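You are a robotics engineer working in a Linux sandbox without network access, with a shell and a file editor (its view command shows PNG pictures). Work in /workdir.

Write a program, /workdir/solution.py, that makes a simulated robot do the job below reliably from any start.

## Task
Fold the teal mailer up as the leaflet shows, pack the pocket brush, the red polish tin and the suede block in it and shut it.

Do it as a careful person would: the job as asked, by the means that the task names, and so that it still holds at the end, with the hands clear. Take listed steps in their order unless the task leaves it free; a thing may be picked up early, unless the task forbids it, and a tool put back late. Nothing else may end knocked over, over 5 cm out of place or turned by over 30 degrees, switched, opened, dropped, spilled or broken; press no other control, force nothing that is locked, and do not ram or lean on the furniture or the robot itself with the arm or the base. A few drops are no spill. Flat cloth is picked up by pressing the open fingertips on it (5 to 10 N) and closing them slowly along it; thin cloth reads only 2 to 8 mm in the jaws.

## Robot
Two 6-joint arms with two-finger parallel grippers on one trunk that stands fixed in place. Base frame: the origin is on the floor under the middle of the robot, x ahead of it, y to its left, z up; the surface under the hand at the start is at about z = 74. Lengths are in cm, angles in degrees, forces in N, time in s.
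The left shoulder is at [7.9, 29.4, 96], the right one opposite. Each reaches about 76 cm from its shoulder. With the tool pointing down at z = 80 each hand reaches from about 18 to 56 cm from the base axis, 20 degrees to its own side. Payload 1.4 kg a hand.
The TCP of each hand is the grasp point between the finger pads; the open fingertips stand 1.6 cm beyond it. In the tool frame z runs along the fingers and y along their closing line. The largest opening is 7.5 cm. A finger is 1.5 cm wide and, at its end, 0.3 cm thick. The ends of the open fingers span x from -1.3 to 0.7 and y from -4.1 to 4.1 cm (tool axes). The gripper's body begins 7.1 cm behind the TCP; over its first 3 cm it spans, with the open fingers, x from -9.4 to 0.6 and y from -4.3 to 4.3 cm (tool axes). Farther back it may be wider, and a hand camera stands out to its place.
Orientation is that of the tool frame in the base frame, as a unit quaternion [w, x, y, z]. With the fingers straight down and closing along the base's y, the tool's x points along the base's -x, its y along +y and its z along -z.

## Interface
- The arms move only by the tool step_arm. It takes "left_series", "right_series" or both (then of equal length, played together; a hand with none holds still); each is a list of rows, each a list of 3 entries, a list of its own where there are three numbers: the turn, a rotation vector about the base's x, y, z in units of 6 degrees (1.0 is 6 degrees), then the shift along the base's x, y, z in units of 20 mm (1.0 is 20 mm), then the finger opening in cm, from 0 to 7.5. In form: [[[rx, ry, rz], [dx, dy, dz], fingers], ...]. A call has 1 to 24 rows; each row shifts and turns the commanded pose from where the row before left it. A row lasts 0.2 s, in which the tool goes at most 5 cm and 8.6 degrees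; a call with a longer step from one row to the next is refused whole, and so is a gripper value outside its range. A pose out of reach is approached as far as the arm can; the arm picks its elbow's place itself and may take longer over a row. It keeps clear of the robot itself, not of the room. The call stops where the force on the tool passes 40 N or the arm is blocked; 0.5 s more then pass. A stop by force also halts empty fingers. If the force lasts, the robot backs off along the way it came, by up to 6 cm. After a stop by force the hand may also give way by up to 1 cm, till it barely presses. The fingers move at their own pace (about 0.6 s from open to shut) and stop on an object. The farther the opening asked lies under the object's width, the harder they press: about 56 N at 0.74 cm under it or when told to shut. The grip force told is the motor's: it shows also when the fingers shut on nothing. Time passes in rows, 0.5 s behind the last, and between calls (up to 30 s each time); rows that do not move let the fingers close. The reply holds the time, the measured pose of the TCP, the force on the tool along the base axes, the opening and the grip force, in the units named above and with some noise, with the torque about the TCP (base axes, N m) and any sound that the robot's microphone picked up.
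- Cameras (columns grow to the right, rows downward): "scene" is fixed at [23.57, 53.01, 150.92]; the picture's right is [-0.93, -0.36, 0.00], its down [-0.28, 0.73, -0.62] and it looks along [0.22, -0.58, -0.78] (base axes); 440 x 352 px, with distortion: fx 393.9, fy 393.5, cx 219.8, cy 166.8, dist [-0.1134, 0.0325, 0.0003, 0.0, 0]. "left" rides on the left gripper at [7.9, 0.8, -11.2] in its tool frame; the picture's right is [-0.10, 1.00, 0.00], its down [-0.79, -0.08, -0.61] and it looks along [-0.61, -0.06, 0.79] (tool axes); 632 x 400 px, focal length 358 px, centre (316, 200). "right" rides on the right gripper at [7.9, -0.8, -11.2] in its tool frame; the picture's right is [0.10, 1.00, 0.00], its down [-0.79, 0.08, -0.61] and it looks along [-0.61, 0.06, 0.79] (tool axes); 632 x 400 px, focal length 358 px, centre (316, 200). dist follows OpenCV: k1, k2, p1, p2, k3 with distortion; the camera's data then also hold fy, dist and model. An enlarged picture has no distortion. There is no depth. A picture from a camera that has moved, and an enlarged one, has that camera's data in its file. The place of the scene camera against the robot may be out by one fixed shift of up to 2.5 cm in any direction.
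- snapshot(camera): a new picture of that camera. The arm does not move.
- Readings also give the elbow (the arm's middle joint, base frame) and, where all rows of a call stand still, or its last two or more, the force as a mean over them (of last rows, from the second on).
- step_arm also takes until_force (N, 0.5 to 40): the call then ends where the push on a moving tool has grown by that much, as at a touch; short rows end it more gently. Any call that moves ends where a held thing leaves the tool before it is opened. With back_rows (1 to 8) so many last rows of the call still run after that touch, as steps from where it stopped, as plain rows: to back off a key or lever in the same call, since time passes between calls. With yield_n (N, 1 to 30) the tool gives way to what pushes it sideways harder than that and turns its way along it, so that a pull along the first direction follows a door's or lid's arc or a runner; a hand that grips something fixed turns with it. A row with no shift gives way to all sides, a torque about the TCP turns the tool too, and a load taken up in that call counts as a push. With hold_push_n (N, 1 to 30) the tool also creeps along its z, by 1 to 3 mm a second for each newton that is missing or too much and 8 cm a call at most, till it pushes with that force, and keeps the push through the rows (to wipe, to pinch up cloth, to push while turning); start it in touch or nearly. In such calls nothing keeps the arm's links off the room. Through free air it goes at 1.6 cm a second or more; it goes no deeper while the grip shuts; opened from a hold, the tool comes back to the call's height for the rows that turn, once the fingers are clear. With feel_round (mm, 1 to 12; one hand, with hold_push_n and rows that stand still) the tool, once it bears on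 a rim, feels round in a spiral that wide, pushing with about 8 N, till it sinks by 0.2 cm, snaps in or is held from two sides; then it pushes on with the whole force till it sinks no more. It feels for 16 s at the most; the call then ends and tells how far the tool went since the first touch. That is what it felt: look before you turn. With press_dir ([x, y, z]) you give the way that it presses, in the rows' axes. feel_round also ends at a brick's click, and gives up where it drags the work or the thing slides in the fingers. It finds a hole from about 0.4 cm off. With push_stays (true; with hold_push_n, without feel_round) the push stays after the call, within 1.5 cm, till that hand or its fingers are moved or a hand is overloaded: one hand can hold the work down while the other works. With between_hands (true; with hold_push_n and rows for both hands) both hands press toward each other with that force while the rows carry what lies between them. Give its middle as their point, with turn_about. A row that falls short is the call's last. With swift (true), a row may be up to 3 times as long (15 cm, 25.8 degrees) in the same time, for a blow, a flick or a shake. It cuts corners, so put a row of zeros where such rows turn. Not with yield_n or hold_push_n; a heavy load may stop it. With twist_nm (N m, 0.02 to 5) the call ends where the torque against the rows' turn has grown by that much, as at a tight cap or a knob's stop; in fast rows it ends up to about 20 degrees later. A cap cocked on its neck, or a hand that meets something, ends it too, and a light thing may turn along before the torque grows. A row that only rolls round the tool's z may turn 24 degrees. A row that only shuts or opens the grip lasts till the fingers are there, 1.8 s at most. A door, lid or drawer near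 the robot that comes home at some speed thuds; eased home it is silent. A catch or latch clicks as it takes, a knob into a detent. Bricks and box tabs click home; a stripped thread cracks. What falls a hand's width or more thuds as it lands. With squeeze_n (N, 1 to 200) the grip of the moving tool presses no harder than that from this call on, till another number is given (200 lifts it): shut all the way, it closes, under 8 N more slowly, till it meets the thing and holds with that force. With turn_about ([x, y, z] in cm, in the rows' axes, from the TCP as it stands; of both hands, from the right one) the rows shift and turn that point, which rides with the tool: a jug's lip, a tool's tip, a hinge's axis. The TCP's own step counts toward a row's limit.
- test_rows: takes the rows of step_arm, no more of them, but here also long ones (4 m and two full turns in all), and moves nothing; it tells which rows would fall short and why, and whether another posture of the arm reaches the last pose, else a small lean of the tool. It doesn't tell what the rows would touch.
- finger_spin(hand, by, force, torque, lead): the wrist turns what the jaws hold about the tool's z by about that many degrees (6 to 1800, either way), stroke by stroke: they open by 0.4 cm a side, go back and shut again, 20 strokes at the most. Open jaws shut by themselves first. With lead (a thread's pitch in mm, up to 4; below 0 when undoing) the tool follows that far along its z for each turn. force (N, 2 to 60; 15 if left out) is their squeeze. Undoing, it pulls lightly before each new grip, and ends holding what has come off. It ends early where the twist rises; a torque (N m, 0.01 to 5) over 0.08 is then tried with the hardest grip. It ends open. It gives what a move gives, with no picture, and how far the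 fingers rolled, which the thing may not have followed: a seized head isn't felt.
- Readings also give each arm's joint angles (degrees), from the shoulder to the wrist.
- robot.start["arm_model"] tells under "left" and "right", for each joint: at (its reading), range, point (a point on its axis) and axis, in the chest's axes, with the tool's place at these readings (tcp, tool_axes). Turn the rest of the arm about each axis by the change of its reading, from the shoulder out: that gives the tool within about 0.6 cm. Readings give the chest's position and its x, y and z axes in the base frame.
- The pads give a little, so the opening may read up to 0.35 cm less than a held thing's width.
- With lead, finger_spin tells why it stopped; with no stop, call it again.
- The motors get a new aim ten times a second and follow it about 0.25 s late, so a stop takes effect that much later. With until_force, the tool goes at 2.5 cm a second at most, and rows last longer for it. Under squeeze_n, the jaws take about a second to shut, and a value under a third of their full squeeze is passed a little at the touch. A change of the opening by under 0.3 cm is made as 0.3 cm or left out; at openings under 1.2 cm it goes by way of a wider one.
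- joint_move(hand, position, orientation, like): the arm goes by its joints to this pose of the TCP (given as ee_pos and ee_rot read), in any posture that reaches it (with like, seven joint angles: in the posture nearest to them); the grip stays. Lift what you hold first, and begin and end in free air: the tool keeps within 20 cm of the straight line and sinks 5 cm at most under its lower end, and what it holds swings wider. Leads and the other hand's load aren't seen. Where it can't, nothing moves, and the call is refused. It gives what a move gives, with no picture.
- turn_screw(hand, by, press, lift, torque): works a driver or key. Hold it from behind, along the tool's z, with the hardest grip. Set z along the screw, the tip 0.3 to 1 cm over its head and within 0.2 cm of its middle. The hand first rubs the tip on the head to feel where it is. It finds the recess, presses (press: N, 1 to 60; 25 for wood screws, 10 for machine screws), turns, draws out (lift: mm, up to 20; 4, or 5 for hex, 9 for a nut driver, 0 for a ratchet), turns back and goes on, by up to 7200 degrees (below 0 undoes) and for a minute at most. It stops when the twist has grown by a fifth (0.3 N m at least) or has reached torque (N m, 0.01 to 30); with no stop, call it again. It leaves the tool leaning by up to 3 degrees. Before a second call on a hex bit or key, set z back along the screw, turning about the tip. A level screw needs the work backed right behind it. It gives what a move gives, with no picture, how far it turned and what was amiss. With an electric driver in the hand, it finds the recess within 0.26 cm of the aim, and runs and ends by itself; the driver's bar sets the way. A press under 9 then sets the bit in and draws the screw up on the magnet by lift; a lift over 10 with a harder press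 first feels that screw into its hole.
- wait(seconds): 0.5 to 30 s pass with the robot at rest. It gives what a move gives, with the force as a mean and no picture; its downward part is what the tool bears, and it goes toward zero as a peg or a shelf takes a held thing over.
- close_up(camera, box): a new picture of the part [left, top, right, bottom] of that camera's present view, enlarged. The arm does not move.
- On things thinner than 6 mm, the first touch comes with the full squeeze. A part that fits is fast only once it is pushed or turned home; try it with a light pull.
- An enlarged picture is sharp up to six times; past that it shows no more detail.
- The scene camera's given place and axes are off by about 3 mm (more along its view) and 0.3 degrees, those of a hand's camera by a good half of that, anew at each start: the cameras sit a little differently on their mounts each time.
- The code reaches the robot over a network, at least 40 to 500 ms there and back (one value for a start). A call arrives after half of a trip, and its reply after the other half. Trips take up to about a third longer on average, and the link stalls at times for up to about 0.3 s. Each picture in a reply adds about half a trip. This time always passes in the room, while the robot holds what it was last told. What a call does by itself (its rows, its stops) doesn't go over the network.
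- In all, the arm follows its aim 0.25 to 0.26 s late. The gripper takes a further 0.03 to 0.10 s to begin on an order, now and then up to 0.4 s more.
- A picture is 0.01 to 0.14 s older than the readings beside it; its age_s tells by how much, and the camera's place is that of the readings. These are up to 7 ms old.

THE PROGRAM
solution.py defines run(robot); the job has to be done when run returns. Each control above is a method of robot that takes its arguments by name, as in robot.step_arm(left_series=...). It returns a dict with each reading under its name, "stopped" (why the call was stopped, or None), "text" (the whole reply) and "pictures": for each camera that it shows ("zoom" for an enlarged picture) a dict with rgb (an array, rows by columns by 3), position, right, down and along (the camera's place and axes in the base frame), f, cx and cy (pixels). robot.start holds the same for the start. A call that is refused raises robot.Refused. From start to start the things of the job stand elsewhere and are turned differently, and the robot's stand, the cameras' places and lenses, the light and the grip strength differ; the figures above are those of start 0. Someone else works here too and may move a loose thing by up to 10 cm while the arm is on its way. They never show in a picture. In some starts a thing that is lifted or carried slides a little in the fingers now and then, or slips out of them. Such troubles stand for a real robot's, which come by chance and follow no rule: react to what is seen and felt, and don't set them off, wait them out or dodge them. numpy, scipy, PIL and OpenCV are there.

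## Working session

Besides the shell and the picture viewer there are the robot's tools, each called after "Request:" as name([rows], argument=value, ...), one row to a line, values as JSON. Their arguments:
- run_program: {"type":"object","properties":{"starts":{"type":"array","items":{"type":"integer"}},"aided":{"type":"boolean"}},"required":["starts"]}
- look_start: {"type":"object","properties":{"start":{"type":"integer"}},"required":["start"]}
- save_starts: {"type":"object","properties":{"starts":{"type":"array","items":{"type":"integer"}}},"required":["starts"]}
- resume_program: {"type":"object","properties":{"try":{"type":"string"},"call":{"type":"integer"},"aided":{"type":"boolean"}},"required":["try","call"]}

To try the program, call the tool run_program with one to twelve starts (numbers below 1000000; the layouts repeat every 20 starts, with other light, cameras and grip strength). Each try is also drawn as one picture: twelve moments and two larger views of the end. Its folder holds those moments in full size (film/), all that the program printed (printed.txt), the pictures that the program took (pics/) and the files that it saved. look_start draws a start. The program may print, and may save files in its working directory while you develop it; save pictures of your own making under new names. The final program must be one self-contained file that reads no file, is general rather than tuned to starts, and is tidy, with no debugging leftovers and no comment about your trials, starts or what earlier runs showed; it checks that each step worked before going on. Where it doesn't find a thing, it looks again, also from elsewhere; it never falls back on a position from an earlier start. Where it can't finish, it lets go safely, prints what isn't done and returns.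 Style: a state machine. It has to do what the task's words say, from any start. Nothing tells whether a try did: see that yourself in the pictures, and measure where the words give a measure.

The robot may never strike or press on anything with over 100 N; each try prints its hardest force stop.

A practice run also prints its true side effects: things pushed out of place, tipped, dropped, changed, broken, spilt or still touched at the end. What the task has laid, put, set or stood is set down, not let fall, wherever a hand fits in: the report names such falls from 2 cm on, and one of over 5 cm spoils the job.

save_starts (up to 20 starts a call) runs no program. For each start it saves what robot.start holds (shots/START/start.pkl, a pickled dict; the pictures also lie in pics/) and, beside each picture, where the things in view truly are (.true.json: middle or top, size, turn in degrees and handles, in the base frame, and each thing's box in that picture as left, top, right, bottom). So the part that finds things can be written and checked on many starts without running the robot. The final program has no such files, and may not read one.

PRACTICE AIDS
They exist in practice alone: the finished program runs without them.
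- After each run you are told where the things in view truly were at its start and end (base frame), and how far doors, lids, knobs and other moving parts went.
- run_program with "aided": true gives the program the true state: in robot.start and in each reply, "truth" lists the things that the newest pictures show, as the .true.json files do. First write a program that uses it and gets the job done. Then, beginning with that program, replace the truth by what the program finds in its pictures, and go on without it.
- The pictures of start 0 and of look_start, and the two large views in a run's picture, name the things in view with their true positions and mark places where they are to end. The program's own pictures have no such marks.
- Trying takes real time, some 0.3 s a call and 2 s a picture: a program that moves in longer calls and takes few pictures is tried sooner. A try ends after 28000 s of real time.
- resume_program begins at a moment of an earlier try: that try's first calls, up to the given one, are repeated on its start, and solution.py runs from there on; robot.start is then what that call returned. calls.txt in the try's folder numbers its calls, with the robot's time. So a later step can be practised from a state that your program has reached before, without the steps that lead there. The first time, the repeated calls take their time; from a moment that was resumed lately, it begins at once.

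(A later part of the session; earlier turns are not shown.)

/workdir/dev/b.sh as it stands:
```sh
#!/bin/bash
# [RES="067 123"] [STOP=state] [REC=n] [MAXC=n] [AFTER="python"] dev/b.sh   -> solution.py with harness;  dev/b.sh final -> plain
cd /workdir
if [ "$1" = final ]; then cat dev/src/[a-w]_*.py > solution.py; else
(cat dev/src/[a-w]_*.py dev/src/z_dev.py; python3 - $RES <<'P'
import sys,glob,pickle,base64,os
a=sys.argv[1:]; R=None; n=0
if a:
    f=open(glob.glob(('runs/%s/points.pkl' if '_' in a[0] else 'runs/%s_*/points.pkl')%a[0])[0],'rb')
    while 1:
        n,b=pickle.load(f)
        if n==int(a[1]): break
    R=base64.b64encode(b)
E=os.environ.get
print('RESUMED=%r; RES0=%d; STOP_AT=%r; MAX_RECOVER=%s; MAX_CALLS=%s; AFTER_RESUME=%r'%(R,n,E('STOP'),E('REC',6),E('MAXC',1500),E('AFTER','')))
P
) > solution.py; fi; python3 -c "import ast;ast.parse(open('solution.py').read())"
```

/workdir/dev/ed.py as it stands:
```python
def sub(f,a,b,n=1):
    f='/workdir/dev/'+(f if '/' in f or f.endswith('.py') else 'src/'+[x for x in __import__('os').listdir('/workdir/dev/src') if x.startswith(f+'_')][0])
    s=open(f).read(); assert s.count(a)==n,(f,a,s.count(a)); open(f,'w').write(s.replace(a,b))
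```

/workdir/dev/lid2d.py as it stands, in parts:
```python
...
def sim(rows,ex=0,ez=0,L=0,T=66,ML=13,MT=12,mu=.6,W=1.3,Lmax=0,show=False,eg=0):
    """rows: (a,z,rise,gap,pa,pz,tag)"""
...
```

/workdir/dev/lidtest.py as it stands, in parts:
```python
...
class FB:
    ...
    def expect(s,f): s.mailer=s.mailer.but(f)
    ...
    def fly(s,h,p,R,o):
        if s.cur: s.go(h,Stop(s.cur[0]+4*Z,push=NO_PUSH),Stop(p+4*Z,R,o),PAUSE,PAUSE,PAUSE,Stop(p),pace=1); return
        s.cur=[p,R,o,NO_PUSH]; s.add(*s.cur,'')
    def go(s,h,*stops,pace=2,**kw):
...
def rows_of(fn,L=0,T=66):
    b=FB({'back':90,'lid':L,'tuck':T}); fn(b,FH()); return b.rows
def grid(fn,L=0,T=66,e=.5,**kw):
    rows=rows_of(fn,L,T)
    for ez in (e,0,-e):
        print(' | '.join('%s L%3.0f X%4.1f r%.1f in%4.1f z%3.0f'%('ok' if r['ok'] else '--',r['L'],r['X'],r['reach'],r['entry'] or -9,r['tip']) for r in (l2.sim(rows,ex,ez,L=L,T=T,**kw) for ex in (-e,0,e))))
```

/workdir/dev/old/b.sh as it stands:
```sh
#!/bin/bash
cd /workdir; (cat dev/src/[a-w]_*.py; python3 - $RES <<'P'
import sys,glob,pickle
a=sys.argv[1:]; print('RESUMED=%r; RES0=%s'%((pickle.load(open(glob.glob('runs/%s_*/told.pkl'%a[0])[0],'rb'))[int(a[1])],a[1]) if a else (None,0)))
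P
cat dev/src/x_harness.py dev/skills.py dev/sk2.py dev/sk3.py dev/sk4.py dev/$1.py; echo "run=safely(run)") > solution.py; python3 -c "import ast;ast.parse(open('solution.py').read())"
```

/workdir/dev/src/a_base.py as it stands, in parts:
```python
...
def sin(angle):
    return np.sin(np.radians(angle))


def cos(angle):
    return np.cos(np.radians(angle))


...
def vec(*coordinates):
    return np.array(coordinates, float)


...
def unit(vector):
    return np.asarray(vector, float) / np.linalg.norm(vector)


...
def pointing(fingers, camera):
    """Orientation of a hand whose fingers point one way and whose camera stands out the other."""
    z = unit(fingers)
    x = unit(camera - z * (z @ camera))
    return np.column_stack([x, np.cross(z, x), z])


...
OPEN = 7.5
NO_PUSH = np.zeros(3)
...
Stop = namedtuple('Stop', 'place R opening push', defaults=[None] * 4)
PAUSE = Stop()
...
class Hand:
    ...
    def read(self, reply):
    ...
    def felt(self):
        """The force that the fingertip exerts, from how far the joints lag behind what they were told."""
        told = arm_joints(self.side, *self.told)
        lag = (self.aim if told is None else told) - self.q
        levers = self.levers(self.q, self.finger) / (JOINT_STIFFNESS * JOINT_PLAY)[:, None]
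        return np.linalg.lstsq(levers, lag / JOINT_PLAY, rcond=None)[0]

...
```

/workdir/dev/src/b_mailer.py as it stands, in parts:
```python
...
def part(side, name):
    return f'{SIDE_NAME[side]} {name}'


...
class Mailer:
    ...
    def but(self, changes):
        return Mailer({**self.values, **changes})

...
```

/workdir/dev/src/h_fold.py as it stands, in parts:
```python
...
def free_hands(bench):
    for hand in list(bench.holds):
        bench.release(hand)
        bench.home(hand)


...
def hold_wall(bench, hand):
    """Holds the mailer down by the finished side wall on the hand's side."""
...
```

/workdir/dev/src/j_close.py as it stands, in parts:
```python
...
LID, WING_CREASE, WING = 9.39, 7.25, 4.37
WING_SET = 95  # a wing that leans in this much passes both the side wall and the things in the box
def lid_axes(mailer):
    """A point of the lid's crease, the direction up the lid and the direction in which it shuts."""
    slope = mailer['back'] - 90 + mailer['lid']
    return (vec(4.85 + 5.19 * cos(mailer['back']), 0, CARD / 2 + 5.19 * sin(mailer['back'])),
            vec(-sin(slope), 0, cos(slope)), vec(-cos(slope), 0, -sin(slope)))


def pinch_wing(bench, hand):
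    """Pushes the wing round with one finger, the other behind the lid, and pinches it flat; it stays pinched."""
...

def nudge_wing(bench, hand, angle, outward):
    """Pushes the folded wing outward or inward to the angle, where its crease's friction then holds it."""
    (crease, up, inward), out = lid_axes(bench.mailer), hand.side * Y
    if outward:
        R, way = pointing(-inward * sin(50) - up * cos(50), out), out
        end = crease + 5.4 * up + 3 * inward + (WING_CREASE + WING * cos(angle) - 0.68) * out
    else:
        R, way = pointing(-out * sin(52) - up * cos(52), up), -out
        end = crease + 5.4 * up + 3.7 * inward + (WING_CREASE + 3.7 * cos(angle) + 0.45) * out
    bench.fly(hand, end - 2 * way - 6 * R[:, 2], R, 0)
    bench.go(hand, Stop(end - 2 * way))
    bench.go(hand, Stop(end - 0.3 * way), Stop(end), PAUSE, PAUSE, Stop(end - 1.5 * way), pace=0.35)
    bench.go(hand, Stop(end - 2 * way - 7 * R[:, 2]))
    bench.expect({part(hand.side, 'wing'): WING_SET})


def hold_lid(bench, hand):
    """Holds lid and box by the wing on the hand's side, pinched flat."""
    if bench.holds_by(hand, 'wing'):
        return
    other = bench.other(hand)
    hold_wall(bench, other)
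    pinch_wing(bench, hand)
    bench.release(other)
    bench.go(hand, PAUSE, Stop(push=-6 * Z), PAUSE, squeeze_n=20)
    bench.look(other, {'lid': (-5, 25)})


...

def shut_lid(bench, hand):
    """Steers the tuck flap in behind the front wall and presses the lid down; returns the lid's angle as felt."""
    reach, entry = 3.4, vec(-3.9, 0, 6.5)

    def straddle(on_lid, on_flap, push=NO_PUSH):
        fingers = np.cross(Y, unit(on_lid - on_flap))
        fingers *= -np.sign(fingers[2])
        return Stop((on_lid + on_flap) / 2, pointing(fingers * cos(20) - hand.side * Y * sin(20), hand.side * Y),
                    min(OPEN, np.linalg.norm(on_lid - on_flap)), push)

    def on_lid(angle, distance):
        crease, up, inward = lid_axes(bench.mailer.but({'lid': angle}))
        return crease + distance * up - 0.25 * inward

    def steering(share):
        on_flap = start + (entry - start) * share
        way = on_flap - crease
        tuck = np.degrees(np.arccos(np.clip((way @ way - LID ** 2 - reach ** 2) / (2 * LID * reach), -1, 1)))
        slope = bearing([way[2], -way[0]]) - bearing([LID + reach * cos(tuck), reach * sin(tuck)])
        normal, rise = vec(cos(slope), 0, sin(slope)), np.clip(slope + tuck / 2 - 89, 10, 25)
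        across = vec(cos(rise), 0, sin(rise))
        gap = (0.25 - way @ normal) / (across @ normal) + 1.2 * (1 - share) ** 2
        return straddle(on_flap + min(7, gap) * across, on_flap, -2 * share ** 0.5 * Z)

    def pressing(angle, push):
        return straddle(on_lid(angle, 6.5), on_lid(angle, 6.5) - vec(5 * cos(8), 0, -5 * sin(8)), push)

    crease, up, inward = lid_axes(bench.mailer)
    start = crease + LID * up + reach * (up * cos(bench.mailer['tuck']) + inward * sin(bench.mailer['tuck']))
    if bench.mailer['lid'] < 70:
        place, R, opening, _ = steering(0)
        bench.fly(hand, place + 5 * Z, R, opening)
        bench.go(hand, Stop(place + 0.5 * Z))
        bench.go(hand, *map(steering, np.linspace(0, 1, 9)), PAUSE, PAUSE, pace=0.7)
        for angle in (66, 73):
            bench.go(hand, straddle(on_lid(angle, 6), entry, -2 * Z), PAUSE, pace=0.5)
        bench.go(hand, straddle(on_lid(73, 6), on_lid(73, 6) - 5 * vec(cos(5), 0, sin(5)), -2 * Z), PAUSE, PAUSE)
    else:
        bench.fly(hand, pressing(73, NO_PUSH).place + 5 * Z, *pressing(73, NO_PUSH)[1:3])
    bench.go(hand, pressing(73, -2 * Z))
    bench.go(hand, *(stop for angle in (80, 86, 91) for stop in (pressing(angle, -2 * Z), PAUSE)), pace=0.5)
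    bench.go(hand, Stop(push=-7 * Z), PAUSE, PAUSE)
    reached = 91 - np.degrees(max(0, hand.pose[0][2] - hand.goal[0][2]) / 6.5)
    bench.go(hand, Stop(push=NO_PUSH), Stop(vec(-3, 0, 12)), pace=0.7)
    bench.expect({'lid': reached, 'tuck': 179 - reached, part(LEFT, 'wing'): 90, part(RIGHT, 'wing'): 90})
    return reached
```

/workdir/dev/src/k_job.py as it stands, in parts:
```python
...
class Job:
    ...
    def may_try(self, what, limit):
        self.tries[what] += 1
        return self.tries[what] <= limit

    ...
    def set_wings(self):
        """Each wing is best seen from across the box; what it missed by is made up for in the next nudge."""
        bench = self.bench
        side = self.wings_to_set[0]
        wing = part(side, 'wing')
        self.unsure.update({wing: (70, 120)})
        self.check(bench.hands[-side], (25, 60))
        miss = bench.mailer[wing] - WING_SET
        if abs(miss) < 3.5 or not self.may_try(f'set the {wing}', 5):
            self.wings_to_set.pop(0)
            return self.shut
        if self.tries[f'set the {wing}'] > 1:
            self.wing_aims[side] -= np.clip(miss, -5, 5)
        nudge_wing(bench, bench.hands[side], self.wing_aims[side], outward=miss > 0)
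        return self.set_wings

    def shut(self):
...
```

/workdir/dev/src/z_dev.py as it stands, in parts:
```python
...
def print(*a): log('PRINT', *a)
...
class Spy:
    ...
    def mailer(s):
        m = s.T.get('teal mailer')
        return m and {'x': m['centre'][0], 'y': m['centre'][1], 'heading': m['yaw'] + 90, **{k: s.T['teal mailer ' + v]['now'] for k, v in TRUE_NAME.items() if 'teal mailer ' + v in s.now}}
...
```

```bash
cd /workdir; cat > /tmp/e1.py <<'E'
exec(open('/workdir/dev/ed.py').read())
s=open('/workdir/dev/src/j_close.py').read()
a=s.index('def shut_lid(bench, hand):'); b=s.index("    bench.go(hand, pressing(73, -2 * Z))")
new='''def shut_lid(bench, hand):
    """Steers the tuck flap in behind the front wall and presses the lid down; returns the lid's angle as felt."""
    def straddle(on_lid, on_flap, push=NO_PUSH):
        fingers = np.cross(Y, unit(on_lid - on_flap))
        fingers *= -np.sign(fingers[2])
        return Stop((on_lid + on_flap) / 2, pointing(fingers * cos(20) - hand.side * Y * sin(20), hand.side * Y),
                    min(OPEN, np.linalg.norm(on_lid - on_flap)), push)

    def steering(lid, tuck, slack=0.0, down=5.4):
        """One fingertip behind the lid and one before the flap hold both at these angles."""
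        crease, up, inward = lid_axes(bench.mailer.but({'lid': lid}))
        reach, rise = np.interp(lid, [25, 55], [2.4, 3.0]), np.interp(lid, [15, 60], [13, 38])
        on_flap = crease + LID * up + reach * (up * cos(tuck) + inward * sin(tuck)) + vec(0.15, 0, -0.15)
        across = vec(cos(rise), 0, sin(rise))
        gap = slack - (0.25 + reach * sin(tuck)) / (across @ inward)
        return straddle(on_flap + gap * across, on_flap, down * vec(np.interp(lid, [25, 55], [0, 0.13]), 0, -1))

    def pressing(lid, push, rise=-8, distance=6.5):
        crease, up, inward = lid_axes(bench.mailer.but({'lid': lid}))
        on_lid = crease + distance * up - 0.25 * inward
        return straddle(on_lid, on_lid - 5 * vec(cos(rise), 0, sin(rise)), push)

    lid, tuck = bench.mailer['lid'], bench.mailer['tuck']
    if lid < 70:
        place, R, opening, _ = steering(lid, tuck, 1.3, 0)
        bench.fly(hand, place + 5 * Z, R, opening)
        bench.go(hand, Stop(place + 0.5 * Z))
        angles = np.linspace(min(lid + 6, 50), 62, 7)
        bench.go(hand, steering((lid + angles[0]) / 2, (tuck + 116) / 2, 1.3, 2), steering(angles[0], 116, 0.4), PAUSE,
                 *(steering(angle, np.interp(angle, [20, 62], [116, 119.5])) for angle in angles[1:]), PAUSE, pace=0.7)
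        bench.go(hand, steering(70, 116.5), PAUSE, pace=0.5)
        bench.go(hand, pressing(73, -2 * Z, 5, 6), PAUSE, PAUSE)
    else:
        bench.fly(hand, pressing(73, NO_PUSH).place + 5 * Z, *pressing(73, NO_PUSH)[1:3])
'''
open('/workdir/dev/src/j_close.py','w').write(s[:a]+new+s[b:])
E
python3 /tmp/e1.py; dev/b.sh final; cat > /tmp/t.py <<'E'
exec(open('/workdir/dev/lidtest.py').read())
print('L0');grid(shut_lid,e=.6)
print('L35');grid(shut_lid,L=35,T=70,e=.6,Lmax=62)
print('L52');grid(shut_lid,L=52,T=70,e=.6,Lmax=88)
E
time python3 /tmp/t.py
```

```text
L0
ok L 84 X-0.5 r3.2 in 0.1 z  5 | ok L 83 X-0.3 r3.5 in 0.7 z  4 | ok L 83 X 0.4 r3.5 in 0.4 z  4
ok L 85 X-0.1 r3.2 in 0.3 z  4 | ok L 85 X 0.1 r3.5 in 1.0 z  4 | ok L 85 X 0.1 r3.7 in 1.7 z  4
ok L 85 X 0.0 r3.2 in 0.6 z  4 | ok L 85 X 0.1 r3.6 in 1.3 z  4 | ok L 83 X-0.2 r4.1 in 2.2 z  5
L35
-- L 50 X-0.5 r3.8 in-0.4 z  5 | -- L 50 X 0.1 r3.9 in-0.5 z  5 | -- L 50 X 0.9 r3.8 in-0.7 z  5
-- L 51 X-0.3 r3.6 in-0.3 z  4 | -- L 51 X 0.4 r3.6 in-0.4 z  4 | -- L 52 X 1.1 r3.6 in-0.6 z  4
-- L 53 X 0.1 r3.5 in-0.2 z  4 | -- L 53 X 0.8 r3.3 in-0.2 z  4 | -- L 53 X 1.6 r3.4 in-0.5 z  4
L52
-- L 52 X 0.9 r3.9 in-1.4 z  5 | -- L 52 X 1.3 r3.6 in-1.6 z  5 | -- L 52 X 1.8 r3.4 in-1.9 z  5
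-- L 52 X 0.9 r3.7 in-1.4 z  4 | -- L 52 X 1.3 r3.6 in-1.5 z  4 | -- L 52 X 1.8 r3.3 in-1.8 z  4
-- L 54 X 1.1 r3.6 in-1.4 z  4 | -- L 54 X 1.6 r3.5 in-1.5 z  4 | -- L 53 X 2.0 r3.4 in-1.8 z  4
real	0m14.114s
user	0m13.841s
sys	0m0.144s
```

```bash
cd /workdir; cat > /tmp/t.py <<'E'
exec(open('/workdir/dev/lidtest.py').read())
l2.sim(rows_of(shut_lid,0,66),show=True)
print()
l2.sim(rows_of(shut_lid,35,70),L=35,T=70,Lmax=62,show=True)
E
python3 /tmp/t.py
```

```text
1.0 L0 T66 X0.0 e[0.0 0.1] F[-0.0 -0.0] reach0.0 g3.8 zmp0.0
2.0 L2 T92 X0.0 e[-0.0 0.4] F[0.6 -4.1] reach2.4 g3.8 zmp3.5
2.1 L10 T117 X0.0 e[-0.2 0.4] F[1.1 -7.6] reach1.9 g2.8 zmp3.5
2.2 L11 T120 X0.0 e[-0.4 0.2] F[1.1 -6.5] reach2.0 g2.8 zmp3.5
2.3 L13 T123 X0.0 e[0.1 -0.0] F[1.0 -5.0] reach2.8 g2.4 zmp3.5
2.4 L21 T124 X0.0 e[0.2 0.1] F[0.7 -5.4] reach2.9 g2.4 zmp3.5
2.5 L33 T124 X0.0 e[-0.0 -0.0] F[1.1 -4.9] reach2.9 g2.4 zmp3.5
2.6 L41 T122 X0.0 e[-0.0 0.0] F[1.3 -4.8] reach3.2 g2.8 zmp3.5
2.7 L51 T119 X0.0 e[-0.2 0.1] F[1.7 -5.0] reach3.4 g3.1 zmp3.5
2.8 L63 T113 X0.0 e[-0.6 0.0] F[2.5 -4.6] reach3.0 g3.1 zmp3.5
2.9 L66 T110 X0.0 e[-0.8 -0.3] F[2.3 -3.3] reach2.8 g3.1 zmp3.5
3.0 L74 T102 X0.1 e[-0.8 -0.2] F[2.4 -3.4] reach2.8 g3.5 zmp3.5
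3.1 L75 T101 X0.1 e[-0.8 -0.3] F[2.0 -2.7] reach2.7 g3.5 zmp3.5
4.0 L71 T101 X0.1 e[0.9 -0.2] F[-1.1 -0.9] reach3.2 g5.0 zmp3.5
4.1 L71 T101 X0.1 e[0.8 -0.1] F[-1.0 -0.9] reach3.2 g5.0 zmp3.5
4.2 L71 T101 X0.1 e[0.8 -0.1] F[-1.1 -0.9] reach3.2 g5.0 zmp3.5
5.0 L71 T101 X0.1 e[1.0 -0.2] F[-1.1 -0.9] reach3.2 g5.0 zmp3.7
6.0 L75 T99 X0.1 e[1.0 0.2] F[-1.2 -3.2] reach3.2 g5.0 zmp3.8
6.1 L76 T98 X0.1 e[0.9 0.1] F[-1.2 -2.5] reach3.2 g5.0 zmp3.8
6.2 L82 T95 X0.1 e[0.9 0.2] F[-1.2 -3.1] reach3.2 g5.0 zmp3.8
6.3 L84 T94 X0.1 e[0.9 0.1] F[-1.2 -2.4] reach3.2 g5.0 zmp3.8
6.4 L88 T90 X0.1 e[0.9 0.2] F[-1.2 -3.0] reach3.2 g5.0 zmp3.8
6.5 L89 T89 X0.1 e[0.9 0.1] F[-1.2 -2.4] reach3.2 g5.0 zmp3.8
7.0 L91 T87 X0.1 e[0.9 -0.2] F[-1.2 -5.6] reach3.2 g5.0 zmp3.8
7.1 L91 T87 X0.1 e[0.9 -0.2] F[-1.2 -5.6] reach3.2 g5.0 zmp3.8
7.2 L91 T87 X0.1 e[0.9 -0.2] F[-1.2 -5.6] reach3.2 g5.0 zmp3.8
8.0 L91 T87 X0.1 e[0.6 -0.0] F[-0.1 -0.1] reach3.2 g5.0 zmp3.8
8.1 L85 T92 X0.1 e[-0.3 -0.1] F[-0.0 -0.0] reach3.2 g5.0 zmp3.8

1.0 L33 T67 X0.0 e[-0.1 0.3] F[0.7 -1.3] reach2.8 g4.0 zmp1.8
2.0 L41 T86 X0.0 e[-0.7 0.1] F[1.6 -2.1] reach2.9 g4.3 zmp2.9
2.1 L50 T97 X0.2 e[-1.1 -0.1] F[2.5 -3.1] reach2.3 g3.2 zmp3.3
2.2 L51 T98 X0.3 e[-1.1 -0.4] F[1.8 -2.1] reach2.3 g3.2 zmp3.3
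2.3 L55 T98 X0.6 e[-0.8 -0.2] F[2.3 -2.8] reach2.2 g2.8 zmp3.6
2.4 L58 T98 X0.7 e[-0.7 -0.3] F[2.1 -2.6] reach2.2 g2.8 zmp3.6
2.5 L61 T98 X0.8 e[-0.6 -0.3] F[2.0 -2.5] reach2.2 g2.8 zmp3.6
2.6 L63 T98 X0.8 e[-0.5 -0.3] F[1.9 -2.3] reach2.5 g3.1 zmp3.6
2.7 L65 T97 X0.9 e[-0.5 -0.3] F[2.0 -2.8] reach2.7 g3.1 zmp3.6
2.8 L68 T95 X0.9 e[-0.6 -0.2] F[2.1 -3.4] reach2.7 g3.1 zmp3.6
2.9 L69 T94 X0.9 e[-0.6 -0.3] F[2.0 -2.9] reach2.6 g3.1 zmp3.6
3.0 L75 T87 X0.9 e[-0.7 -0.2] F[2.2 -3.4] reach2.7 g3.5 zmp3.6
3.1 L77 T86 X0.9 e[-0.7 -0.3] F[2.1 -2.8] reach2.6 g3.5 zmp3.6
4.0 L72 T70 X0.9 e[1.0 -0.1] F[-1.5 -1.5] reach2.8 g5.0 zmp4.1
4.1 L72 T68 X0.9 e[1.0 -0.1] F[-1.3 -1.4] reach2.8 g5.0 zmp4.1
4.2 L72 T67 X0.9 e[1.0 -0.1] F[-1.3 -1.4] reach2.4 g5.0 zmp4.1
5.0 L71 T66 X0.5 e[1.2 -0.1] F[-1.5 -1.2] reach2.4 g5.0 zmp4.4
6.0 L75 T66 X0.4 e[1.1 0.2] F[-1.4 -2.9] reach2.4 g5.0 zmp4.4
6.1 L77 T66 X0.4 e[1.1 0.0] F[-1.4 -2.3] reach2.4 g5.0 zmp4.4
6.2 L82 T66 X0.4 e[1.1 0.2] F[-1.4 -3.0] reach2.4 g5.0 zmp4.4
6.3 L83 T66 X0.4 e[1.1 0.1] F[-1.4 -2.4] reach2.4 g5.0 zmp4.4
6.4 L86 T63 X0.4 e[1.1 0.4] F[-1.5 -4.8] reach2.4 g5.0 zmp4.4
6.5 L86 T61 X0.4 e[1.1 0.3] F[-1.5 -4.7] reach2.4 g5.0 zmp4.4
7.0 L87 T55 X0.4 e[1.1 0.2] F[-1.4 -8.2] reach2.4 g5.0 zmp4.4
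7.1 L87 T53 X0.4 e[1.1 0.2] F[-1.4 -8.2] reach2.4 g5.0 zmp4.4
7.2 L87 T53 X0.4 e[1.1 0.1] F[-1.4 -8.2] reach2.4 g5.0 zmp4.4
8.0 L87 T52 X0.4 e[1.1 0.3] F[-1.5 -2.4] reach2.4 g5.0 zmp4.4
8.1 L53 T52 X0.4 e[-0.3 -0.1] F[-0.0 -0.0] reach2.4 g5.0 zmp4.4
```

```bash
cd /workdir; cat > /tmp/e1.py <<'E'
exec(open('/workdir/dev/ed.py').read())
sub('j','''        angles = np.linspace(min(lid + 6, 50), 62, 7)
        bench.go(hand, steering((lid + angles[0]) / 2, (tuck + 116) / 2, 1.3, 2), steering(angles[0], 116, 0.4), PAUSE,
                 *(steering(angle, np.interp(angle, [20, 62], [116, 119.5])) for angle in angles[1:]), PAUSE, pace=0.7)
''','''        first = np.clip(lid + 6, 0, 15)
        bench.go(hand, steering((lid + first) / 2, (tuck + 116) / 2, 1.3, 2), steering(first, 116, 0.4), PAUSE,
                 *(steering(angle, np.interp(angle, [20, 62], [116, 119.5])) for angle in np.linspace(first, 62, 7)[1:]),
                 PAUSE, pace=0.7)
''')
E
python3 /tmp/e1.py; dev/b.sh final; cat > /tmp/t.py <<'E'
exec(open('/workdir/dev/lidtest.py').read())
print('L10');grid(shut_lid,L=10,e=.6)
print('L35');grid(shut_lid,L=35,T=70,e=.6,Lmax=62)
print('L52');grid(shut_lid,L=52,T=70,e=.6,Lmax=88)
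l2.sim(rows_of(shut_lid,52,70),L=52,T=70,Lmax=88,show=True)
E
time python3 /tmp/t.py
```

```text
L10
-- L 11 X 0.0 r4.7 in-9.0 z 99 | -- L 51 X 1.9 r4.2 in-2.2 z  5 | ok L 83 X-0.0 r3.9 in 1.2 z  4
-- L 15 X 0.0 r4.7 in-9.0 z 99 | ok L 85 X 0.2 r4.2 in 1.0 z  4 | ok L 85 X 0.1 r3.7 in 1.7 z  4
-- L 25 X 0.7 r4.7 in-9.0 z 99 | ok L 85 X 0.1 r4.1 in 1.5 z  5 | ok L 82 X-0.3 r4.1 in 2.2 z  4
L35
-- L 50 X-0.2 r3.7 in-1.2 z  6 | -- L 50 X 0.6 r3.5 in-1.4 z  6 | -- L 51 X 1.4 r3.4 in-1.7 z  6
-- L 52 X 0.3 r3.7 in-0.8 z  6 | -- L 52 X 0.6 r3.7 in-0.8 z  6 | -- L 52 X 1.2 r3.7 in-0.9 z  6
-- L 53 X 0.9 r3.5 in-0.8 z  6 | -- L 53 X 1.4 r3.5 in-0.5 z  6 | -- L 53 X 2.0 r3.5 in-0.9 z  6
L52
-- L 51 X 0.0 r2.7 in-2.5 z  5 | -- L 51 X 0.0 r2.9 in-2.5 z  5 | -- L 51 X 0.0 r2.2 in-2.5 z  4
-- L 52 X 0.0 r3.6 in-2.5 z  6 | -- L 52 X 0.0 r2.9 in-2.5 z  6 | -- L 52 X 0.2 r2.2 in-2.5 z  6
-- L 54 X 1.6 r3.6 in-2.4 z  7 | -- L 54 X 2.1 r3.3 in-2.3 z  7 | -- L 54 X 2.7 r3.4 in-2.3 z  7
1.0 L51 T67 X0.0 e[-0.1 0.2] F[0.7 -1.0] reach2.9 g4.5 zmp1.0
2.0 L50 T67 X0.0 e[-0.8 -0.3] F[0.3 -0.2] reach0.8 g4.2 zmp1.9
2.1 L49 T66 X0.0 e[-0.8 -0.7] F[-0.0 -0.0] reach0.0 g2.8 zmp5.7
2.2 L49 T66 X0.0 e[-0.4 -0.7] F[-0.0 -0.0] reach0.0 g2.8 zmp5.7
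2.3 L49 T66 X0.0 e[0.6 -0.6] F[-0.0 -0.0] reach0.0 g2.4 zmp5.7
2.4 L49 T66 X0.0 e[0.6 -0.6] F[-0.0 -0.0] reach0.0 g2.4 zmp5.7
2.5 L57 T66 X0.0 e[0.9 -0.4] F[-0.4 -1.4] reach0.0 g2.7 zmp5.7
2.6 L66 T66 X0.0 e[0.9 -0.4] F[-0.4 -1.8] reach0.0 g2.7 zmp5.7
2.7 L76 T66 X0.0 e[1.0 -0.3] F[-0.4 -2.2] reach0.0 g3.0 zmp5.7
2.8 L85 T66 X0.0 e[1.1 -0.3] F[-0.6 -2.5] reach0.0 g3.0 zmp5.7
2.9 L85 T64 X0.0 e[1.0 -0.4] F[-0.7 -2.6] reach0.0 g3.0 zmp5.7
3.0 L88 T52 X0.0 e[1.2 0.5] F[-0.9 -8.9] reach0.0 g3.5 zmp5.7
3.1 L88 T50 X0.0 e[1.2 0.4] F[-0.9 -8.9] reach0.0 g3.5 zmp5.7
4.0 L81 T49 X0.0 e[0.7 -0.3] F[0.0 -0.2] reach0.9 g5.0 zmp5.7
4.1 L77 T51 X0.0 e[0.3 -0.2] F[0.1 -0.6] reach1.5 g5.0 zmp5.7
4.2 L76 T53 X0.0 e[0.2 -0.2] F[0.1 -0.7] reach1.8 g5.0 zmp5.7
5.0 L72 T56 X0.0 e[0.6 -0.2] F[-1.0 -0.9] reach2.0 g5.0 zmp5.7
6.0 L76 T56 X0.0 e[0.7 0.1] F[-0.8 -2.5] reach2.0 g5.0 zmp5.7
6.1 L78 T56 X0.0 e[0.7 -0.0] F[-0.8 -1.9] reach2.0 g5.0 zmp5.7
6.2 L83 T56 X0.0 e[0.7 0.2] F[-0.8 -2.8] reach2.0 g5.0 zmp5.7
6.3 L84 T56 X0.0 e[0.7 0.0] F[-0.8 -2.3] reach2.0 g5.0 zmp5.7
6.4 L87 T56 X0.0 e[0.7 0.3] F[-0.9 -4.5] reach2.0 g5.0 zmp5.7
6.5 L87 T56 X0.0 e[0.7 0.3] F[-0.9 -4.6] reach2.0 g5.0 zmp5.7
7.0 L87 T54 X0.0 e[0.7 0.2] F[-0.9 -8.5] reach2.0 g5.0 zmp5.7
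7.1 L87 T53 X0.0 e[0.7 0.2] F[-0.9 -8.5] reach2.0 g5.0 zmp5.7
7.2 L88 T52 X0.0 e[0.7 0.2] F[-0.9 -8.4] reach2.0 g5.0 zmp5.7
8.0 L87 T52 X0.0 e[0.7 0.3] F[-0.9 -2.6] reach2.0 g5.0 zmp5.7
8.1 L54 T52 X0.0 e[-0.3 -0.1] F[-0.0 -0.0] reach2.0 g5.0 zmp5.7
real	0m14.202s
user	0m14.253s
sys	0m0.040s
```

```bash
cd /workdir; cat > /tmp/e1.py <<'E'
exec(open('/workdir/dev/ed.py').read())
sub('j','''        first = np.clip(lid + 6, 0, 15)
        bench.go(hand, steering((lid + first) / 2, (tuck + 116) / 2, 1.3, 2), steering(first, 116, 0.4), PAUSE,
                 *(steering(angle, np.interp(angle, [20, 62], [116, 119.5])) for angle in np.linspace(first, 62, 7)[1:]),
''','''        bench.go(hand, steering(lid / 2 + 2, (tuck + 116) / 2, 1.3, 2), steering(6, 116, 0.4), PAUSE,
                 *(steering(angle, np.interp(angle, [20, 62], [116, 119.5])) for angle in np.linspace(15, 62, 6)),
''')
E
python3 /tmp/e1.py; dev/b.sh final; cat > /tmp/t.py <<'E'
exec(open('/workdir/dev/lidtest.py').read())
for L in (-5,0,10):
  print('L',L);grid(shut_lid,L=L,e=.6,Lmax=max(0,13+L/.6) if L>0 else 0)
print('L20');grid(shut_lid,L=20,T=70,e=.6,Lmax=46)
E
time python3 /tmp/t.py; grep -h "saw" runs/07[3-7]*start5*/log.txt | tail -5 | cut -c1-260
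```

```text
L -5
ok L 84 X-0.5 r3.1 in 0.1 z  5 | ok L 84 X 0.0 r3.3 in-0.1 z  5 | -- L 51 X 1.2 r3.3 in-0.7 z  5
ok L 85 X-0.1 r3.2 in 0.3 z  4 | -- L 51 X 0.3 r3.6 in-0.2 z  4 | -- L 27 X-1.6 r2.5 in-9.0 z 99
ok L 85 X 0.0 r3.2 in 0.6 z  4 | ok L 85 X 0.1 r3.6 in 1.3 z  5 | -- L 34 X-0.8 r3.1 in-2.5 z 99
L 0
ok L 84 X-0.5 r3.2 in 0.1 z  5 | ok L 83 X-0.2 r3.5 in 0.7 z  4 | ok L 83 X 0.4 r3.5 in 0.4 z  4
ok L 85 X-0.1 r3.2 in 0.3 z  4 | ok L 85 X 0.1 r3.5 in 1.0 z  4 | ok L 85 X 0.1 r3.7 in 1.8 z  4
ok L 85 X 0.0 r3.2 in 0.6 z  4 | ok L 85 X 0.1 r3.6 in 1.3 z  4 | ok L 83 X-0.3 r4.1 in 2.2 z  5
L 10
ok L 84 X-0.5 r3.2 in 0.0 z  5 | ok L 83 X-0.2 r3.5 in 0.4 z  5 | ok L 84 X 0.6 r3.4 in 0.0 z  5
ok L 85 X-0.1 r3.2 in 0.3 z  5 | ok L 85 X 0.2 r3.2 in 0.8 z  5 | ok L 85 X 0.7 r3.2 in 0.8 z  5
ok L 85 X 0.0 r3.1 in 0.5 z  5 | ok L 85 X 0.2 r3.4 in 1.1 z  5 | ok L 85 X 0.2 r3.6 in 1.7 z  5
L20
-- L 50 X-0.5 r3.8 in-0.4 z  6 | -- L 50 X 0.2 r3.9 in-0.6 z  6 | -- L 51 X 1.4 r3.3 in-1.6 z  6
ok L 85 X-0.1 r3.0 in 0.1 z  6 | ok L 85 X 0.2 r3.1 in 0.5 z  7 | ok L 85 X 0.9 r3.1 in 0.2 z  6
ok L 85 X 0.1 r3.0 in 0.3 z  6 | ok L 85 X 0.4 r3.1 in 0.8 z  7 | ok L 85 X 1.0 r2.9 in 0.4 z  6
551  saw set_wings:6/check [43.9 0 -2.4] d[-0.3 -0.2 -0.4] LT=90(94) LI=90(85) LW=89(89) m134/0.91 0.2s
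559  saw set_wings:6/check [43.9 0 -2.1] d[-0.3 -0.2 -0.1] LT=90(94) LI=90(85) LW=88(89) m134/0.93 0.2s
567  saw set_wings:6/check [43.9 0 -2.3] d[-0.3 -0.2 -0.3] LT=90(94) LI=90(85) LW=88(89) m134/0.93 0.3s
575  saw set_wings:6/check [43.9 0 -2.2] d[-0.3 -0.2 -0.2] LT=90(94) LI=90(85) LW=88(89) m134/0.94 0.2s
583  saw set_wings:6/check [44 0 -2.4] d[-0.2 -0.2 -0.4] LT=90(94) LI=90(85) LW=88(89) m132/0.91 0.2s
real	0m19.966s
user	0m19.812s
sys	0m0.115s
```

```bash
cd /workdir; cat > /tmp/e1.py <<'E'
exec(open('/workdir/dev/ed.py').read())
sub('j','''        bench.go(hand, steering(lid / 2 + 2, (tuck + 116) / 2, 1.3, 2), steering(6, 116, 0.4), PAUSE,
                 *(steering(angle, np.interp(angle, [20, 62], [116, 119.5])) for angle in np.linspace(15, 62, 6)),
''','''        upright = min(lid, 0)
        bench.go(hand, steering((lid + upright) / 2 + 2, (tuck + 116) / 2, 1.3, 2), steering(upright + 6, 116, 0.4), PAUSE,
                 *(steering(angle, np.interp(angle, [20, 62], [116, 119.5])) for angle in np.linspace(upright + 15, 62, 6)),
''')
s=open('/workdir/dev/src/j_close.py').read()
a=s.index('def nudge_wing('); b=s.index("def hold_lid(")
new='''def spread_wing(bench, hand, angle):
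    """Pushes a wing that leans in too far back to the angle, where its crease's friction then holds it."""
    (crease, up, inward), out = lid_axes(bench.mailer), hand.side * Y
    R = pointing(-inward * sin(50) - up * cos(50), out)
    end = crease + 5.4 * up + 3 * inward + (WING_CREASE + WING * cos(angle) - 0.68) * out
    bench.fly(hand, end - 2 * out - 6 * R[:, 2], R, 0)
    bench.go(hand, Stop(end - 2 * out))
    bench.go(hand, Stop(end - 0.3 * out), Stop(end), PAUSE, PAUSE, Stop(end - 1.5 * out), pace=0.35)
    bench.go(hand, Stop(end - 2 * out - 7 * R[:, 2]))
    bench.expect({part(hand.side, 'wing'): WING_SET})


'''
open('/workdir/dev/src/j_close.py','w').write(s[:a]+new+s[b:])
sub('k','''        if abs(miss) < 3.5 or not self.may_try(f'set the {wing}', 5):
            self.wings_to_set.pop(0)
            return self.shut
        if self.tries[f'set the {wing}'] > 1:
            self.wing_aims[side] -= np.clip(miss, -5, 5)
        nudge_wing(bench, bench.hands[side], self.wing_aims[side], outward=miss > 0)
        return self.set_wings
''','''        if miss > 3.5 and self.may_try(f'spread the {wing}', 5):
            self.wing_aims[side] -= min(miss, 5) * (self.tries[f'spread the {wing}'] > 1)
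            spread_wing(bench, bench.hands[side], self.wing_aims[side])
        elif miss < -9 and bench.mailer['lid'] < 25 and self.may_try(f'pinch the {wing} again', 2):
            hold_wall(bench, bench.hands[-side])
            pinch_wing(bench, bench.hands[side])
            free_hands(bench)
        else:
            self.wings_to_set.pop(0)
            return self.shut
        return self.set_wings
''')
E
python3 /tmp/e1.py; grep -n "def free_hands" -A12 dev/src/*.py; grep -h "L=" runs/076*/log.txt | tail -3 | cut -c1-260; grep -n "lid\|tuck" runs/076*/trace.txt | head -5 | cut -c1-200; cat dev/src/z_dev.py
```

```text
dev/src/h_fold.py:205:def free_hands(bench):
dev/src/h_fold.py-206-    for hand in list(bench.holds):
dev/src/h_fold.py-207-        bench.release(hand)
dev/src/h_fold.py-208-        bench.home(hand)
dev/src/h_fold.py-209-
dev/src/h_fold.py-210-
dev/src/h_fold.py-211-# ---------------------------------------------------------------- ears and side walls
dev/src/h_fold.py-212-
dev/src/h_fold.py-213-SIDE_WALL = ('outer', 'top', 'inner')
dev/src/h_fold.py-214-WALL_JAWS = leaning(-28, 0, -X)
dev/src/h_fold.py-215-
dev/src/h_fold.py-216-
dev/src/h_fold.py-217-def wall_grip(hand):
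13:525   shut_lid:31/fly |l e[0 0.1 -0.1] F[0 0 0] g4.6 | LBE=89
14:526   shut_lid:32 |l e[0 0 -0.1] F[0 0 1] g4.6 | T=69
15:527   shut_lid:33 |l e[1.1 -0.1 1.1] F[-2 0 -1] g4.3 | B=92 L=39 T=123
17:528   shut_lid:35 |l e[0 0 0] F[0 0 0] g3.9 | M[43.6 0.1 0.1 0 0 ] L=33 T=131 brush[43.9 4.7 75.2 181 0 ] tin[45.2 -0.3 75.1 32 0 ] block[43.2 -5.3 75.1 180 0 ]
18:528 SETBACK stopped in row 2 (left hand): the held thing left the tool; the commanded pose is now the measured one ['shut', 'shut_lid', 'go', 'move', 'play', 'halt']


# ======== development harness (not part of the final program)
import sys, time, pickle, io, zlib, base64, types, traceback
np.set_printoptions(precision=1, suppress=True, linewidth=200)
_G = globals(); _LOG = open('log.txt', 'w'); _TR = open('trace.txt', 'w'); _SPY = [None]; _JOB = [None]
def log(*a):
    s = ' '.join(map(str, a)); n = _SPY[0].n if _SPY[0] else 0
    for f in (_LOG, _TR): f.write(f'{n} {s}\n'); f.flush()
def trace(s): _TR.write(f'{_SPY[0].n}   {s}\n'); _TR.flush()
def print(*a): log('PRINT', *a)
TRUE_NAME = {'front': 'front wall', 'back': 'back wall', 'lid': 'lid', 'tuck': 'tuck flap'}
for _s in (1, -1):
    for _a, _b in (('outer', 'outer wall'), ('top', 'wall top'), ('inner', 'inner wall'), ('front ear',) * 2, ('back ear',) * 2, ('wing', 'lid wing')):
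        TRUE_NAME[part(_s, _a)] = part(_s, _b)
def short(n): return ''.join(w[0] for w in n.split()).upper()
def tidy(v): return str(np.round(v, 1)).replace('  ', ' ').replace('[ ', '[').replace('. ', ' ').replace('.]', ']').replace('  ', ' ').replace('-0 ', '0 ')
class Spy:
    def __init__(s, robot):
        s.robot = robot; s.start = robot.start; s.Refused = robot.Refused; s.T = {}; s.n = RES0; s.time = 0; s.seen = {}; s.upd(robot.start)
    def upd(s, r):
        for t in r.get('truth', []): s.T[t['name']] = t
        s.now = {t['name'] for t in r.get('truth', [])}; s.time = r.get('time', s.time)
        odd = {k: r[k] for k in r if not k.startswith(('left_', 'right_', 'chest', 'time', 'truth', 'text', 'pictures', 'stopped', 'left joints', 'right joints', 'arm_model')) and 'so far' not in k}
        if odd and not r.get('pictures'): log('NOTE', str(odd)[:200])
        if r.get('stopped'): log('STOP', r['stopped'])
    def __getattr__(s, k):
        def f(**kw):
            s.n += 1; r = getattr(s.robot, k)(**kw); s.upd(r); return r
        return f
    def mailer(s):
        m = s.T.get('teal mailer')
        return m and {'x': m['centre'][0], 'y': m['centre'][1], 'heading': m['yaw'] + 90, **{k: s.T['teal mailer ' + v]['now'] for k, v in TRUE_NAME.items() if 'teal mailer ' + v in s.now}}
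    def changes(s):
        t = s.mailer(); o = []
        if not t: return ''
        m = s.T['teal mailer']; p = np.array([*m['centre'], t['heading'], m['tilt']], float); p[2] -= 74
        if (abs(p - s.seen.get('M', 0)) > [.15, .15, .15, 1.2, 1.2]).any(): s.seen['M'] = p; o.append('M' + tidy(p))
        for k in CREASES:
            if k in t and abs(t[k] - s.seen.get(k, 0)) > 1.5: s.seen[k] = t[k]; o.append('%s=%.0f' % (short(k), t[k]))
        for n, u in s.T.items():
            if not n.startswith('teal') and 'centre' in u:
                p = np.array([*u['centre'], u['yaw'] + 90, u.get('tilt', 0)], float)
                if (abs(p - s.seen.get(n, 0)) > [.2, .2, .15, 3, 3]).any(): s.seen[n] = p; o.append(n.split()[-1] + tidy(p))
        return ' '.join(o)
class _P(pickle.Pickler):
    def persistent_id(s, o):
        if isinstance(o, Spy): return ('spy',)
        if isinstance(o, (type, types.FunctionType)) and _G.get(o.__name__) is o and not o.__module__.startswith(('numpy', 'scipy', 'collections')): return ('g', o.__name__)
        if isinstance(o, types.FunctionType) and '<locals>' in o.__qualname__:
            return ('fn', o.__qualname__, dict(zip(o.__code__.co_freevars, [c.cell_contents for c in o.__closure__ or ()])))
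class _U(pickle.Unpickler):
    def persistent_load(s, p):
        if p[0] == 'spy': return _SPY[0]
        if p[0] == 'g': return _G[p[1]]
        outer, _, inner = p[1].split('.'); code = next(c for c in _ORIG.get(outer, _G[outer]).__code__.co_consts if getattr(c, 'co_name', 0) == inner)
        return types.FunctionType(code, _G, inner, None, tuple(types.CellType(p[2][n]) for n in code.co_freevars))
_ORIG = {}
def dumps(o): b = io.BytesIO(); _P(b, 4).dump(o); return zlib.compress(b.getvalue(), 1)
def loads(b): return _U(io.BytesIO(zlib.decompress(b))).load()
def hook(owner, name):
    def deco(f):
        orig = owner[name] if isinstance(owner, dict) else getattr(owner, name)
        def g(*a, **k): return f(orig, *a, **k)
        g.__name__ = name; g.__qualname__ = name
        if isinstance(owner, dict): _ORIG[name] = orig; owner[name] = g
        else: setattr(owner, name, g)
    return deco
def caller():
    f = sys._getframe(2)
    while f.f_code.co_name in ('g', '_', 'move', 'go', 'play', 'fly', 'travel', 'sweep', 'home', 'views', 'release', 'back_off', 'look', 'check'): last = f.f_code.co_name; f = f.f_back
    return f'{f.f_code.co_name}:{f.f_lineno - f.f_code.co_firstlineno}' + ('' if last in ('go', 'move', 'g') else '/' + last)
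@hook(Body, 'play')
def _(orig, self, ways, **kw):
    try: return orig(self, ways, **kw)
    finally:
        m = _JOB[0].bench.mailer; M = m.axes if m else np.eye(3)
        trace(caller() + ''.join(' |%s e%s F%s g%.1f' % (h.name[0], tidy((h.pose[0] - h.goal[0]) @ M), tidy(np.round(h.felt @ M)), h.gap) for h in ways) + ' | ' + _SPY[0].changes())
@hook(Bench, 'picture')
def _(orig, self, hand):
    p = orig(self, hand); p.n = _K[0]; _K[0] += 1; return p
_K = [0]
@hook(Body, 'anchor')
def _(orig, self, h):
    q, (p, R) = h.q, h.reading; orig(self, h); log(' anchor', h.name, h.adrift, tidy(h.reading[0] - p), tidy(turn_between(R, h.reading[1])))
def light(ps): return [(p.n, p.camera, p.q, p.gap, p.other_arm) for p in ps]
_SEEN = open('seen.pkl', 'wb')
def record(*a): pickle.dump(dumps(a), _SEEN); _SEEN.flush()
@hook(Bench, 'follow')
def _(orig, self, pictures, ranges):
    before = self.mailer; t0 = time.process_time(); ok = orig(self, pictures, ranges); t = _SPY[0].mailer(); m = self.mailer
    record('follow', _SPY[0].n, light(pictures), before.values, ranges, self.locked, m.values, t)
    o = ' '.join('%s=%.0f' % (short(k), m[k]) + ('(%.0f)' % t[k] if t and k in t else '') for k in CREASES if k in ranges or t and k in t and abs(t[k] - m[k]) > 4)
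    d = ' d' + tidy([m['x'] - t['x'], m['y'] - t['y'], wrapped(m['heading'] - t['heading'])]) if t else ''
    log(' saw' if ok else ' MISS', caller(), tidy([m['x'], m['y'], m['heading']]) + d, o, 'm%.0f/%.2f' % match(pictures, m), '%.1fs' % (time.process_time() - t0)); return ok
def things_line(bench):
    o = []
    for t in bench.things:
        u = next((v for n, v in _SPY[0].T.items() if n.split()[-1] == t.name.split()[-1]), None)
        if not t.pose: o.append(t.name.split()[-1] + '?'); continue
        p = np.r_[t.pose[0][:2], bearing(t.pose[1][:, 0])]
        o.append(t.name.split()[-1] + tidy(p) + ('*' if t in bench.packed else '') + ('d' + tidy([*(p[:2] - u['centre'][:2]), 0 if t.round else (p[2] - u['yaw']) % 180 - 90]) if u else ''))
    return ' '.join(o)
for _n in ('locate', 'inspect_box', 'calibrate_on_blank'):
    @hook(_G, _n)
    def _(orig, bench, *a, _n=_n):
        try: return orig(bench, *a)
        finally: log(' ' + _n, things_line(bench), *([tidy(h.errors[:6]) for h in bench.hands.values()] if _n[0] == 'c' else []))
@hook(_G, 'pick_up')
def _(orig, bench, thing, g, *a):
    log(' pick', thing.name, g.hand.name, 'cost %.1f lean %.0f out %.0f open %.1f' % (g.cost, g.lean, bearing(g.R[:, 0]), g.opening)); return orig(bench, thing, g, *a)
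def run(robot):
    spy = _SPY[0] = Spy(robot); job = _JOB[0] = loads(base64.b64decode(RESUMED)) if RESUMED else Job(spy); points = open('points.pkl', 'wb')
    if RESUMED: exec(AFTER_RESUME, _G, {'job': job, 'bench': job.bench})
    try:
        while job.state:
            try:
                pickle.dump((spy.n, dumps(job)), points); points.flush(); log('STATE', job.state.__name__, 't=%.0f' % spy.time, 'upset' * job.upset)
                if job.state.__name__ == STOP_AT or spy.n > MAX_CALLS: return
                if job.upset: job.recover()
                job.state = job.state()
            except Setback as setback:
                log('SETBACK', setback, [f.name for f in traceback.extract_tb(sys.exc_info()[2]) if f.name not in ('g', '_')][1:]); job.upset = True
                if job.tries['recover'] >= MAX_RECOVER: return
        log('DONE', 't=%.0f' % spy.time, spy.mailer() and {short(k): round(v) for k, v in spy.mailer().items()})
    except GiveUp as reason:
        log('GIVEUP', reason); job.clear_hands()
    except Exception:
        log('CRASH', traceback.format_exc()[-900:])
```

```bash
cd /workdir; RES="073_start5 514" REC=1 AFTER="job.wings_to_set=[-1,1]; job.wing_aims={1:95,-1:95}" dev/b.sh; ls runs | tail -20; grep -n "STATE" runs/073_start5/log.txt | tail -12; grep -E "W=" runs/073_start5/trace.txt | grep -v saw | cut -c1-150 | head -30
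```

```text
065_start5
065_start6
065_start7
065_start8
065_start9
066_start4
067_start9
068_start9
069_start9
070_start9
071_start9
072_start9
073_start0
073_start17
073_start4
073_start5
074_start4
075_start17
076_start5
077_start5
80:381 STATE fold_ears t=700 
81:381 STATE lock_side_walls t=700 
82:381 STATE pack_things t=700 
91:408 STATE pack_things t=749 
100:433 STATE pack_things t=796 
109:458 STATE pack_things t=837 
114:464 STATE fold_flaps t=848 
118:490 STATE fold_flaps t=904 
120:507 STATE fold_flaps t=928 
122:514 STATE fold_flaps t=943 
123:514 STATE shut t=943 
125:527 STATE shut t=971 
473   pinch_wing:16 |r e[-0.1 0 -0.3] F[1 4 -1] g3.3 | RW=99 block[42.8 -5.3 75.3 176 1 ]
474   pinch_wing:17 |r e[-0.1 -0.1 -0.2] F[2 3 -1] g3.3 | L=-2 RW=134 block[42.8 -5.3 75.1 176 0 ]
475   pinch_wing:20 |r e[-0.2 -0.2 -0.2] F[1 1 -0] g0.5 | RW=172
482   pinch_wing:16 |l e[0 0.1 -0.3] F[1 -4 -0] g3.3 | LW=95 brush[44.7 4.7 75.2 179 0 ] tin[45 -0.4 75.1 29 0 ]
483   pinch_wing:17 |l e[0.1 0.1 -0.2] F[3 -4 -1] g3.3 | LW=138
484   pinch_wing:20 |l e[-0.1 0.4 -0.2] F[2 -2 -1] g0.5 | LW=172 brush[45 4.8 75.2 178 0 ] tin[45.2 -0.3 75.1 28 0 ]
485   slip_off:1 |l e[0 0 -0.2] F[1 -2 -1] g6.2 | LW=89
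508   slip_off:1 |r e[0 -0.1 -0.2] F[1 2 -1] g6.2 | M[44.2 0.2 0.1 -2 0 ] RW=104 tin[45.5 -0.2 75.1 31 0 ] block[43.5 -5.2 75.1 178 0 ]
523   shut_lid:41 |l e[0.2 -0.1 0.3] F[0 0 1] g5.0 | RW=106
```

Request:
resume_program(try="073_start5", call=514, aided=true)

```text
start 5: the program ran to its end; ended at 1040 s after 49 calls; force stops 0; side effects: none; picture: runs/078_start5/film.png
truly, at the start (base frame, cm): teal mailer middle [45.9, 37.7, 74.1], turned -50.0 degrees; pocket brush middle [52.7, -6.2, 75.0], turned 30.0 degrees; teal mailer inside top [46.2, 37.9, 74.2], turned -50.0 degrees; red polish tin middle [40.6, -10.0, 74.9], turned 143.0 degrees; suede block middle [39.2, -21.5, 74.9], turned 146.0 degrees; teal mailer front wall middle [40.3, 32.9, 74.1], turned to 0.0 degrees (shut 90.0, open 0.0); teal mailer left front ear middle [34.0, 40.6, 74.1], turned to -0.0 degrees (shut 90.0, open 0.0); teal mailer right front ear middle [46.7, 25.4, 74.1], turned to -0.0 degrees (shut 90.0, open 0.0); teal mailer left outer wall middle [39.1, 45.9, 74.1], turned to -0.0 degrees (shut 90.0, open 0.0); teal mailer left wall top middle [37.3, 48.1, 74.1], turned to -0.0 degrees (shut 90.0, open 0.0); teal mailer left inner wall middle [35.5, 50.2, 74.1], turned to -0.0 degrees (shut 90.0, open 0.0); teal mailer right outer wall middle [52.8, 29.5, 74.1], turned to -0.0 degrees (shut 90.0, open 0.0); teal mailer right wall top middle [54.6, 27.3, 74.1], turned to -0.0 degrees (shut 90.0, open 0.0); teal mailer back wall middle [51.7, 42.5, 74.1], turned to -0.0 degrees (shut 90.0, open 0.0); teal mailer left back ear middle [45.2, 50.0, 74.1], turned to 0.0 degrees (shut 90.0, open 0.0); teal mailer right inner wall middle [56.4, 25.2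, 74.1], turned to -0.0 degrees (shut 90.0, open 0.0)
truly, at the end (base frame, cm): teal mailer right wall top middle [42.9, -7.5, 79.3], turned to 88.7 degrees (shut 90.0, open 0.0); teal mailer left wall top middle [44.2, 8.2, 79.3], turned to 94.2 degrees (shut 90.0, open 0.0); teal mailer right outer wall middle [42.9, -7.7, 76.7], turned to 89.5 degrees (shut 90.0, open 0.0); teal mailer left outer wall middle [44.2, 8.4, 76.7], turned to 89.5 degrees (shut 90.0, open 0.0); teal mailer right inner wall middle [42.9, -7.2, 76.8], turned to 90.5 degrees (shut 90.0, open 0.0); teal mailer left lid wing middle [44.1, 7.6, 77.2], turned to 88.8 degrees (shut 90.0, open 0.0); teal mailer left inner wall middle [44.1, 7.9, 76.7], turned to 85.0 degrees (shut 90.0, open 0.0); teal mailer right lid wing middle [43.0, -6.7, 77.2], turned to 96.3 degrees (shut 90.0, open 0.0); teal mailer front wall middle [38.7, 0.7, 76.7], turned to 89.3 degrees (shut 90.0, open 0.0); teal mailer tuck flap middle [38.9, 0.7, 76.6], turned to 88.0 degrees (shut 90.0, open 0.0); teal mailer lid middle [43.6, 0.3, 79.1], turned to 91.5 degrees (shut 90.0, open 0.0); teal mailer back wall middle [48.3, 0.0, 76.7], turned to 91.0 degrees (shut 90.0, open 0.0)
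truly, parts that move: teal mailer front wall turns from 90 (shut) to 0 (open) degrees: 0 at the start, 0 to 90.1 on the way, 89.3 at the end; teal mailer left front ear turns from 90 (shut) to 0 (open) degrees: -0 at the start, -0 to 89.4 on the way, 89.4 at the end; teal mailer right front ear turns from 90 (shut) to 0 (open) degrees: -0 at the start, -0 to 89.4 on the way, 89.4 at the end; teal mailer left outer wall turns from 90 (shut) to 0 (open) degrees: -0 at the start, -0 to 89.5 on the way, 89.5 at the end; teal mailer left wall top turns from 90 (shut) to 0 (open) degrees: -0 at the start, -0 to 94.2 on the way, 94.2 at the end; teal mailer left inner wall turns from 90 (shut) to 0 (open) degrees: -0 at the start, -0 to 85 on the way, 85 at the end; teal mailer right outer wall turns from 90 (shut) to 0 (open) degrees: -0 at the start, -0 to 89.5 on the way, 89.5 at the end; teal mailer right wall top turns from 90 (shut) to 0 (open) degrees: -0 at the start, -0 to 88.7 on the way, 88.7 at the end
```

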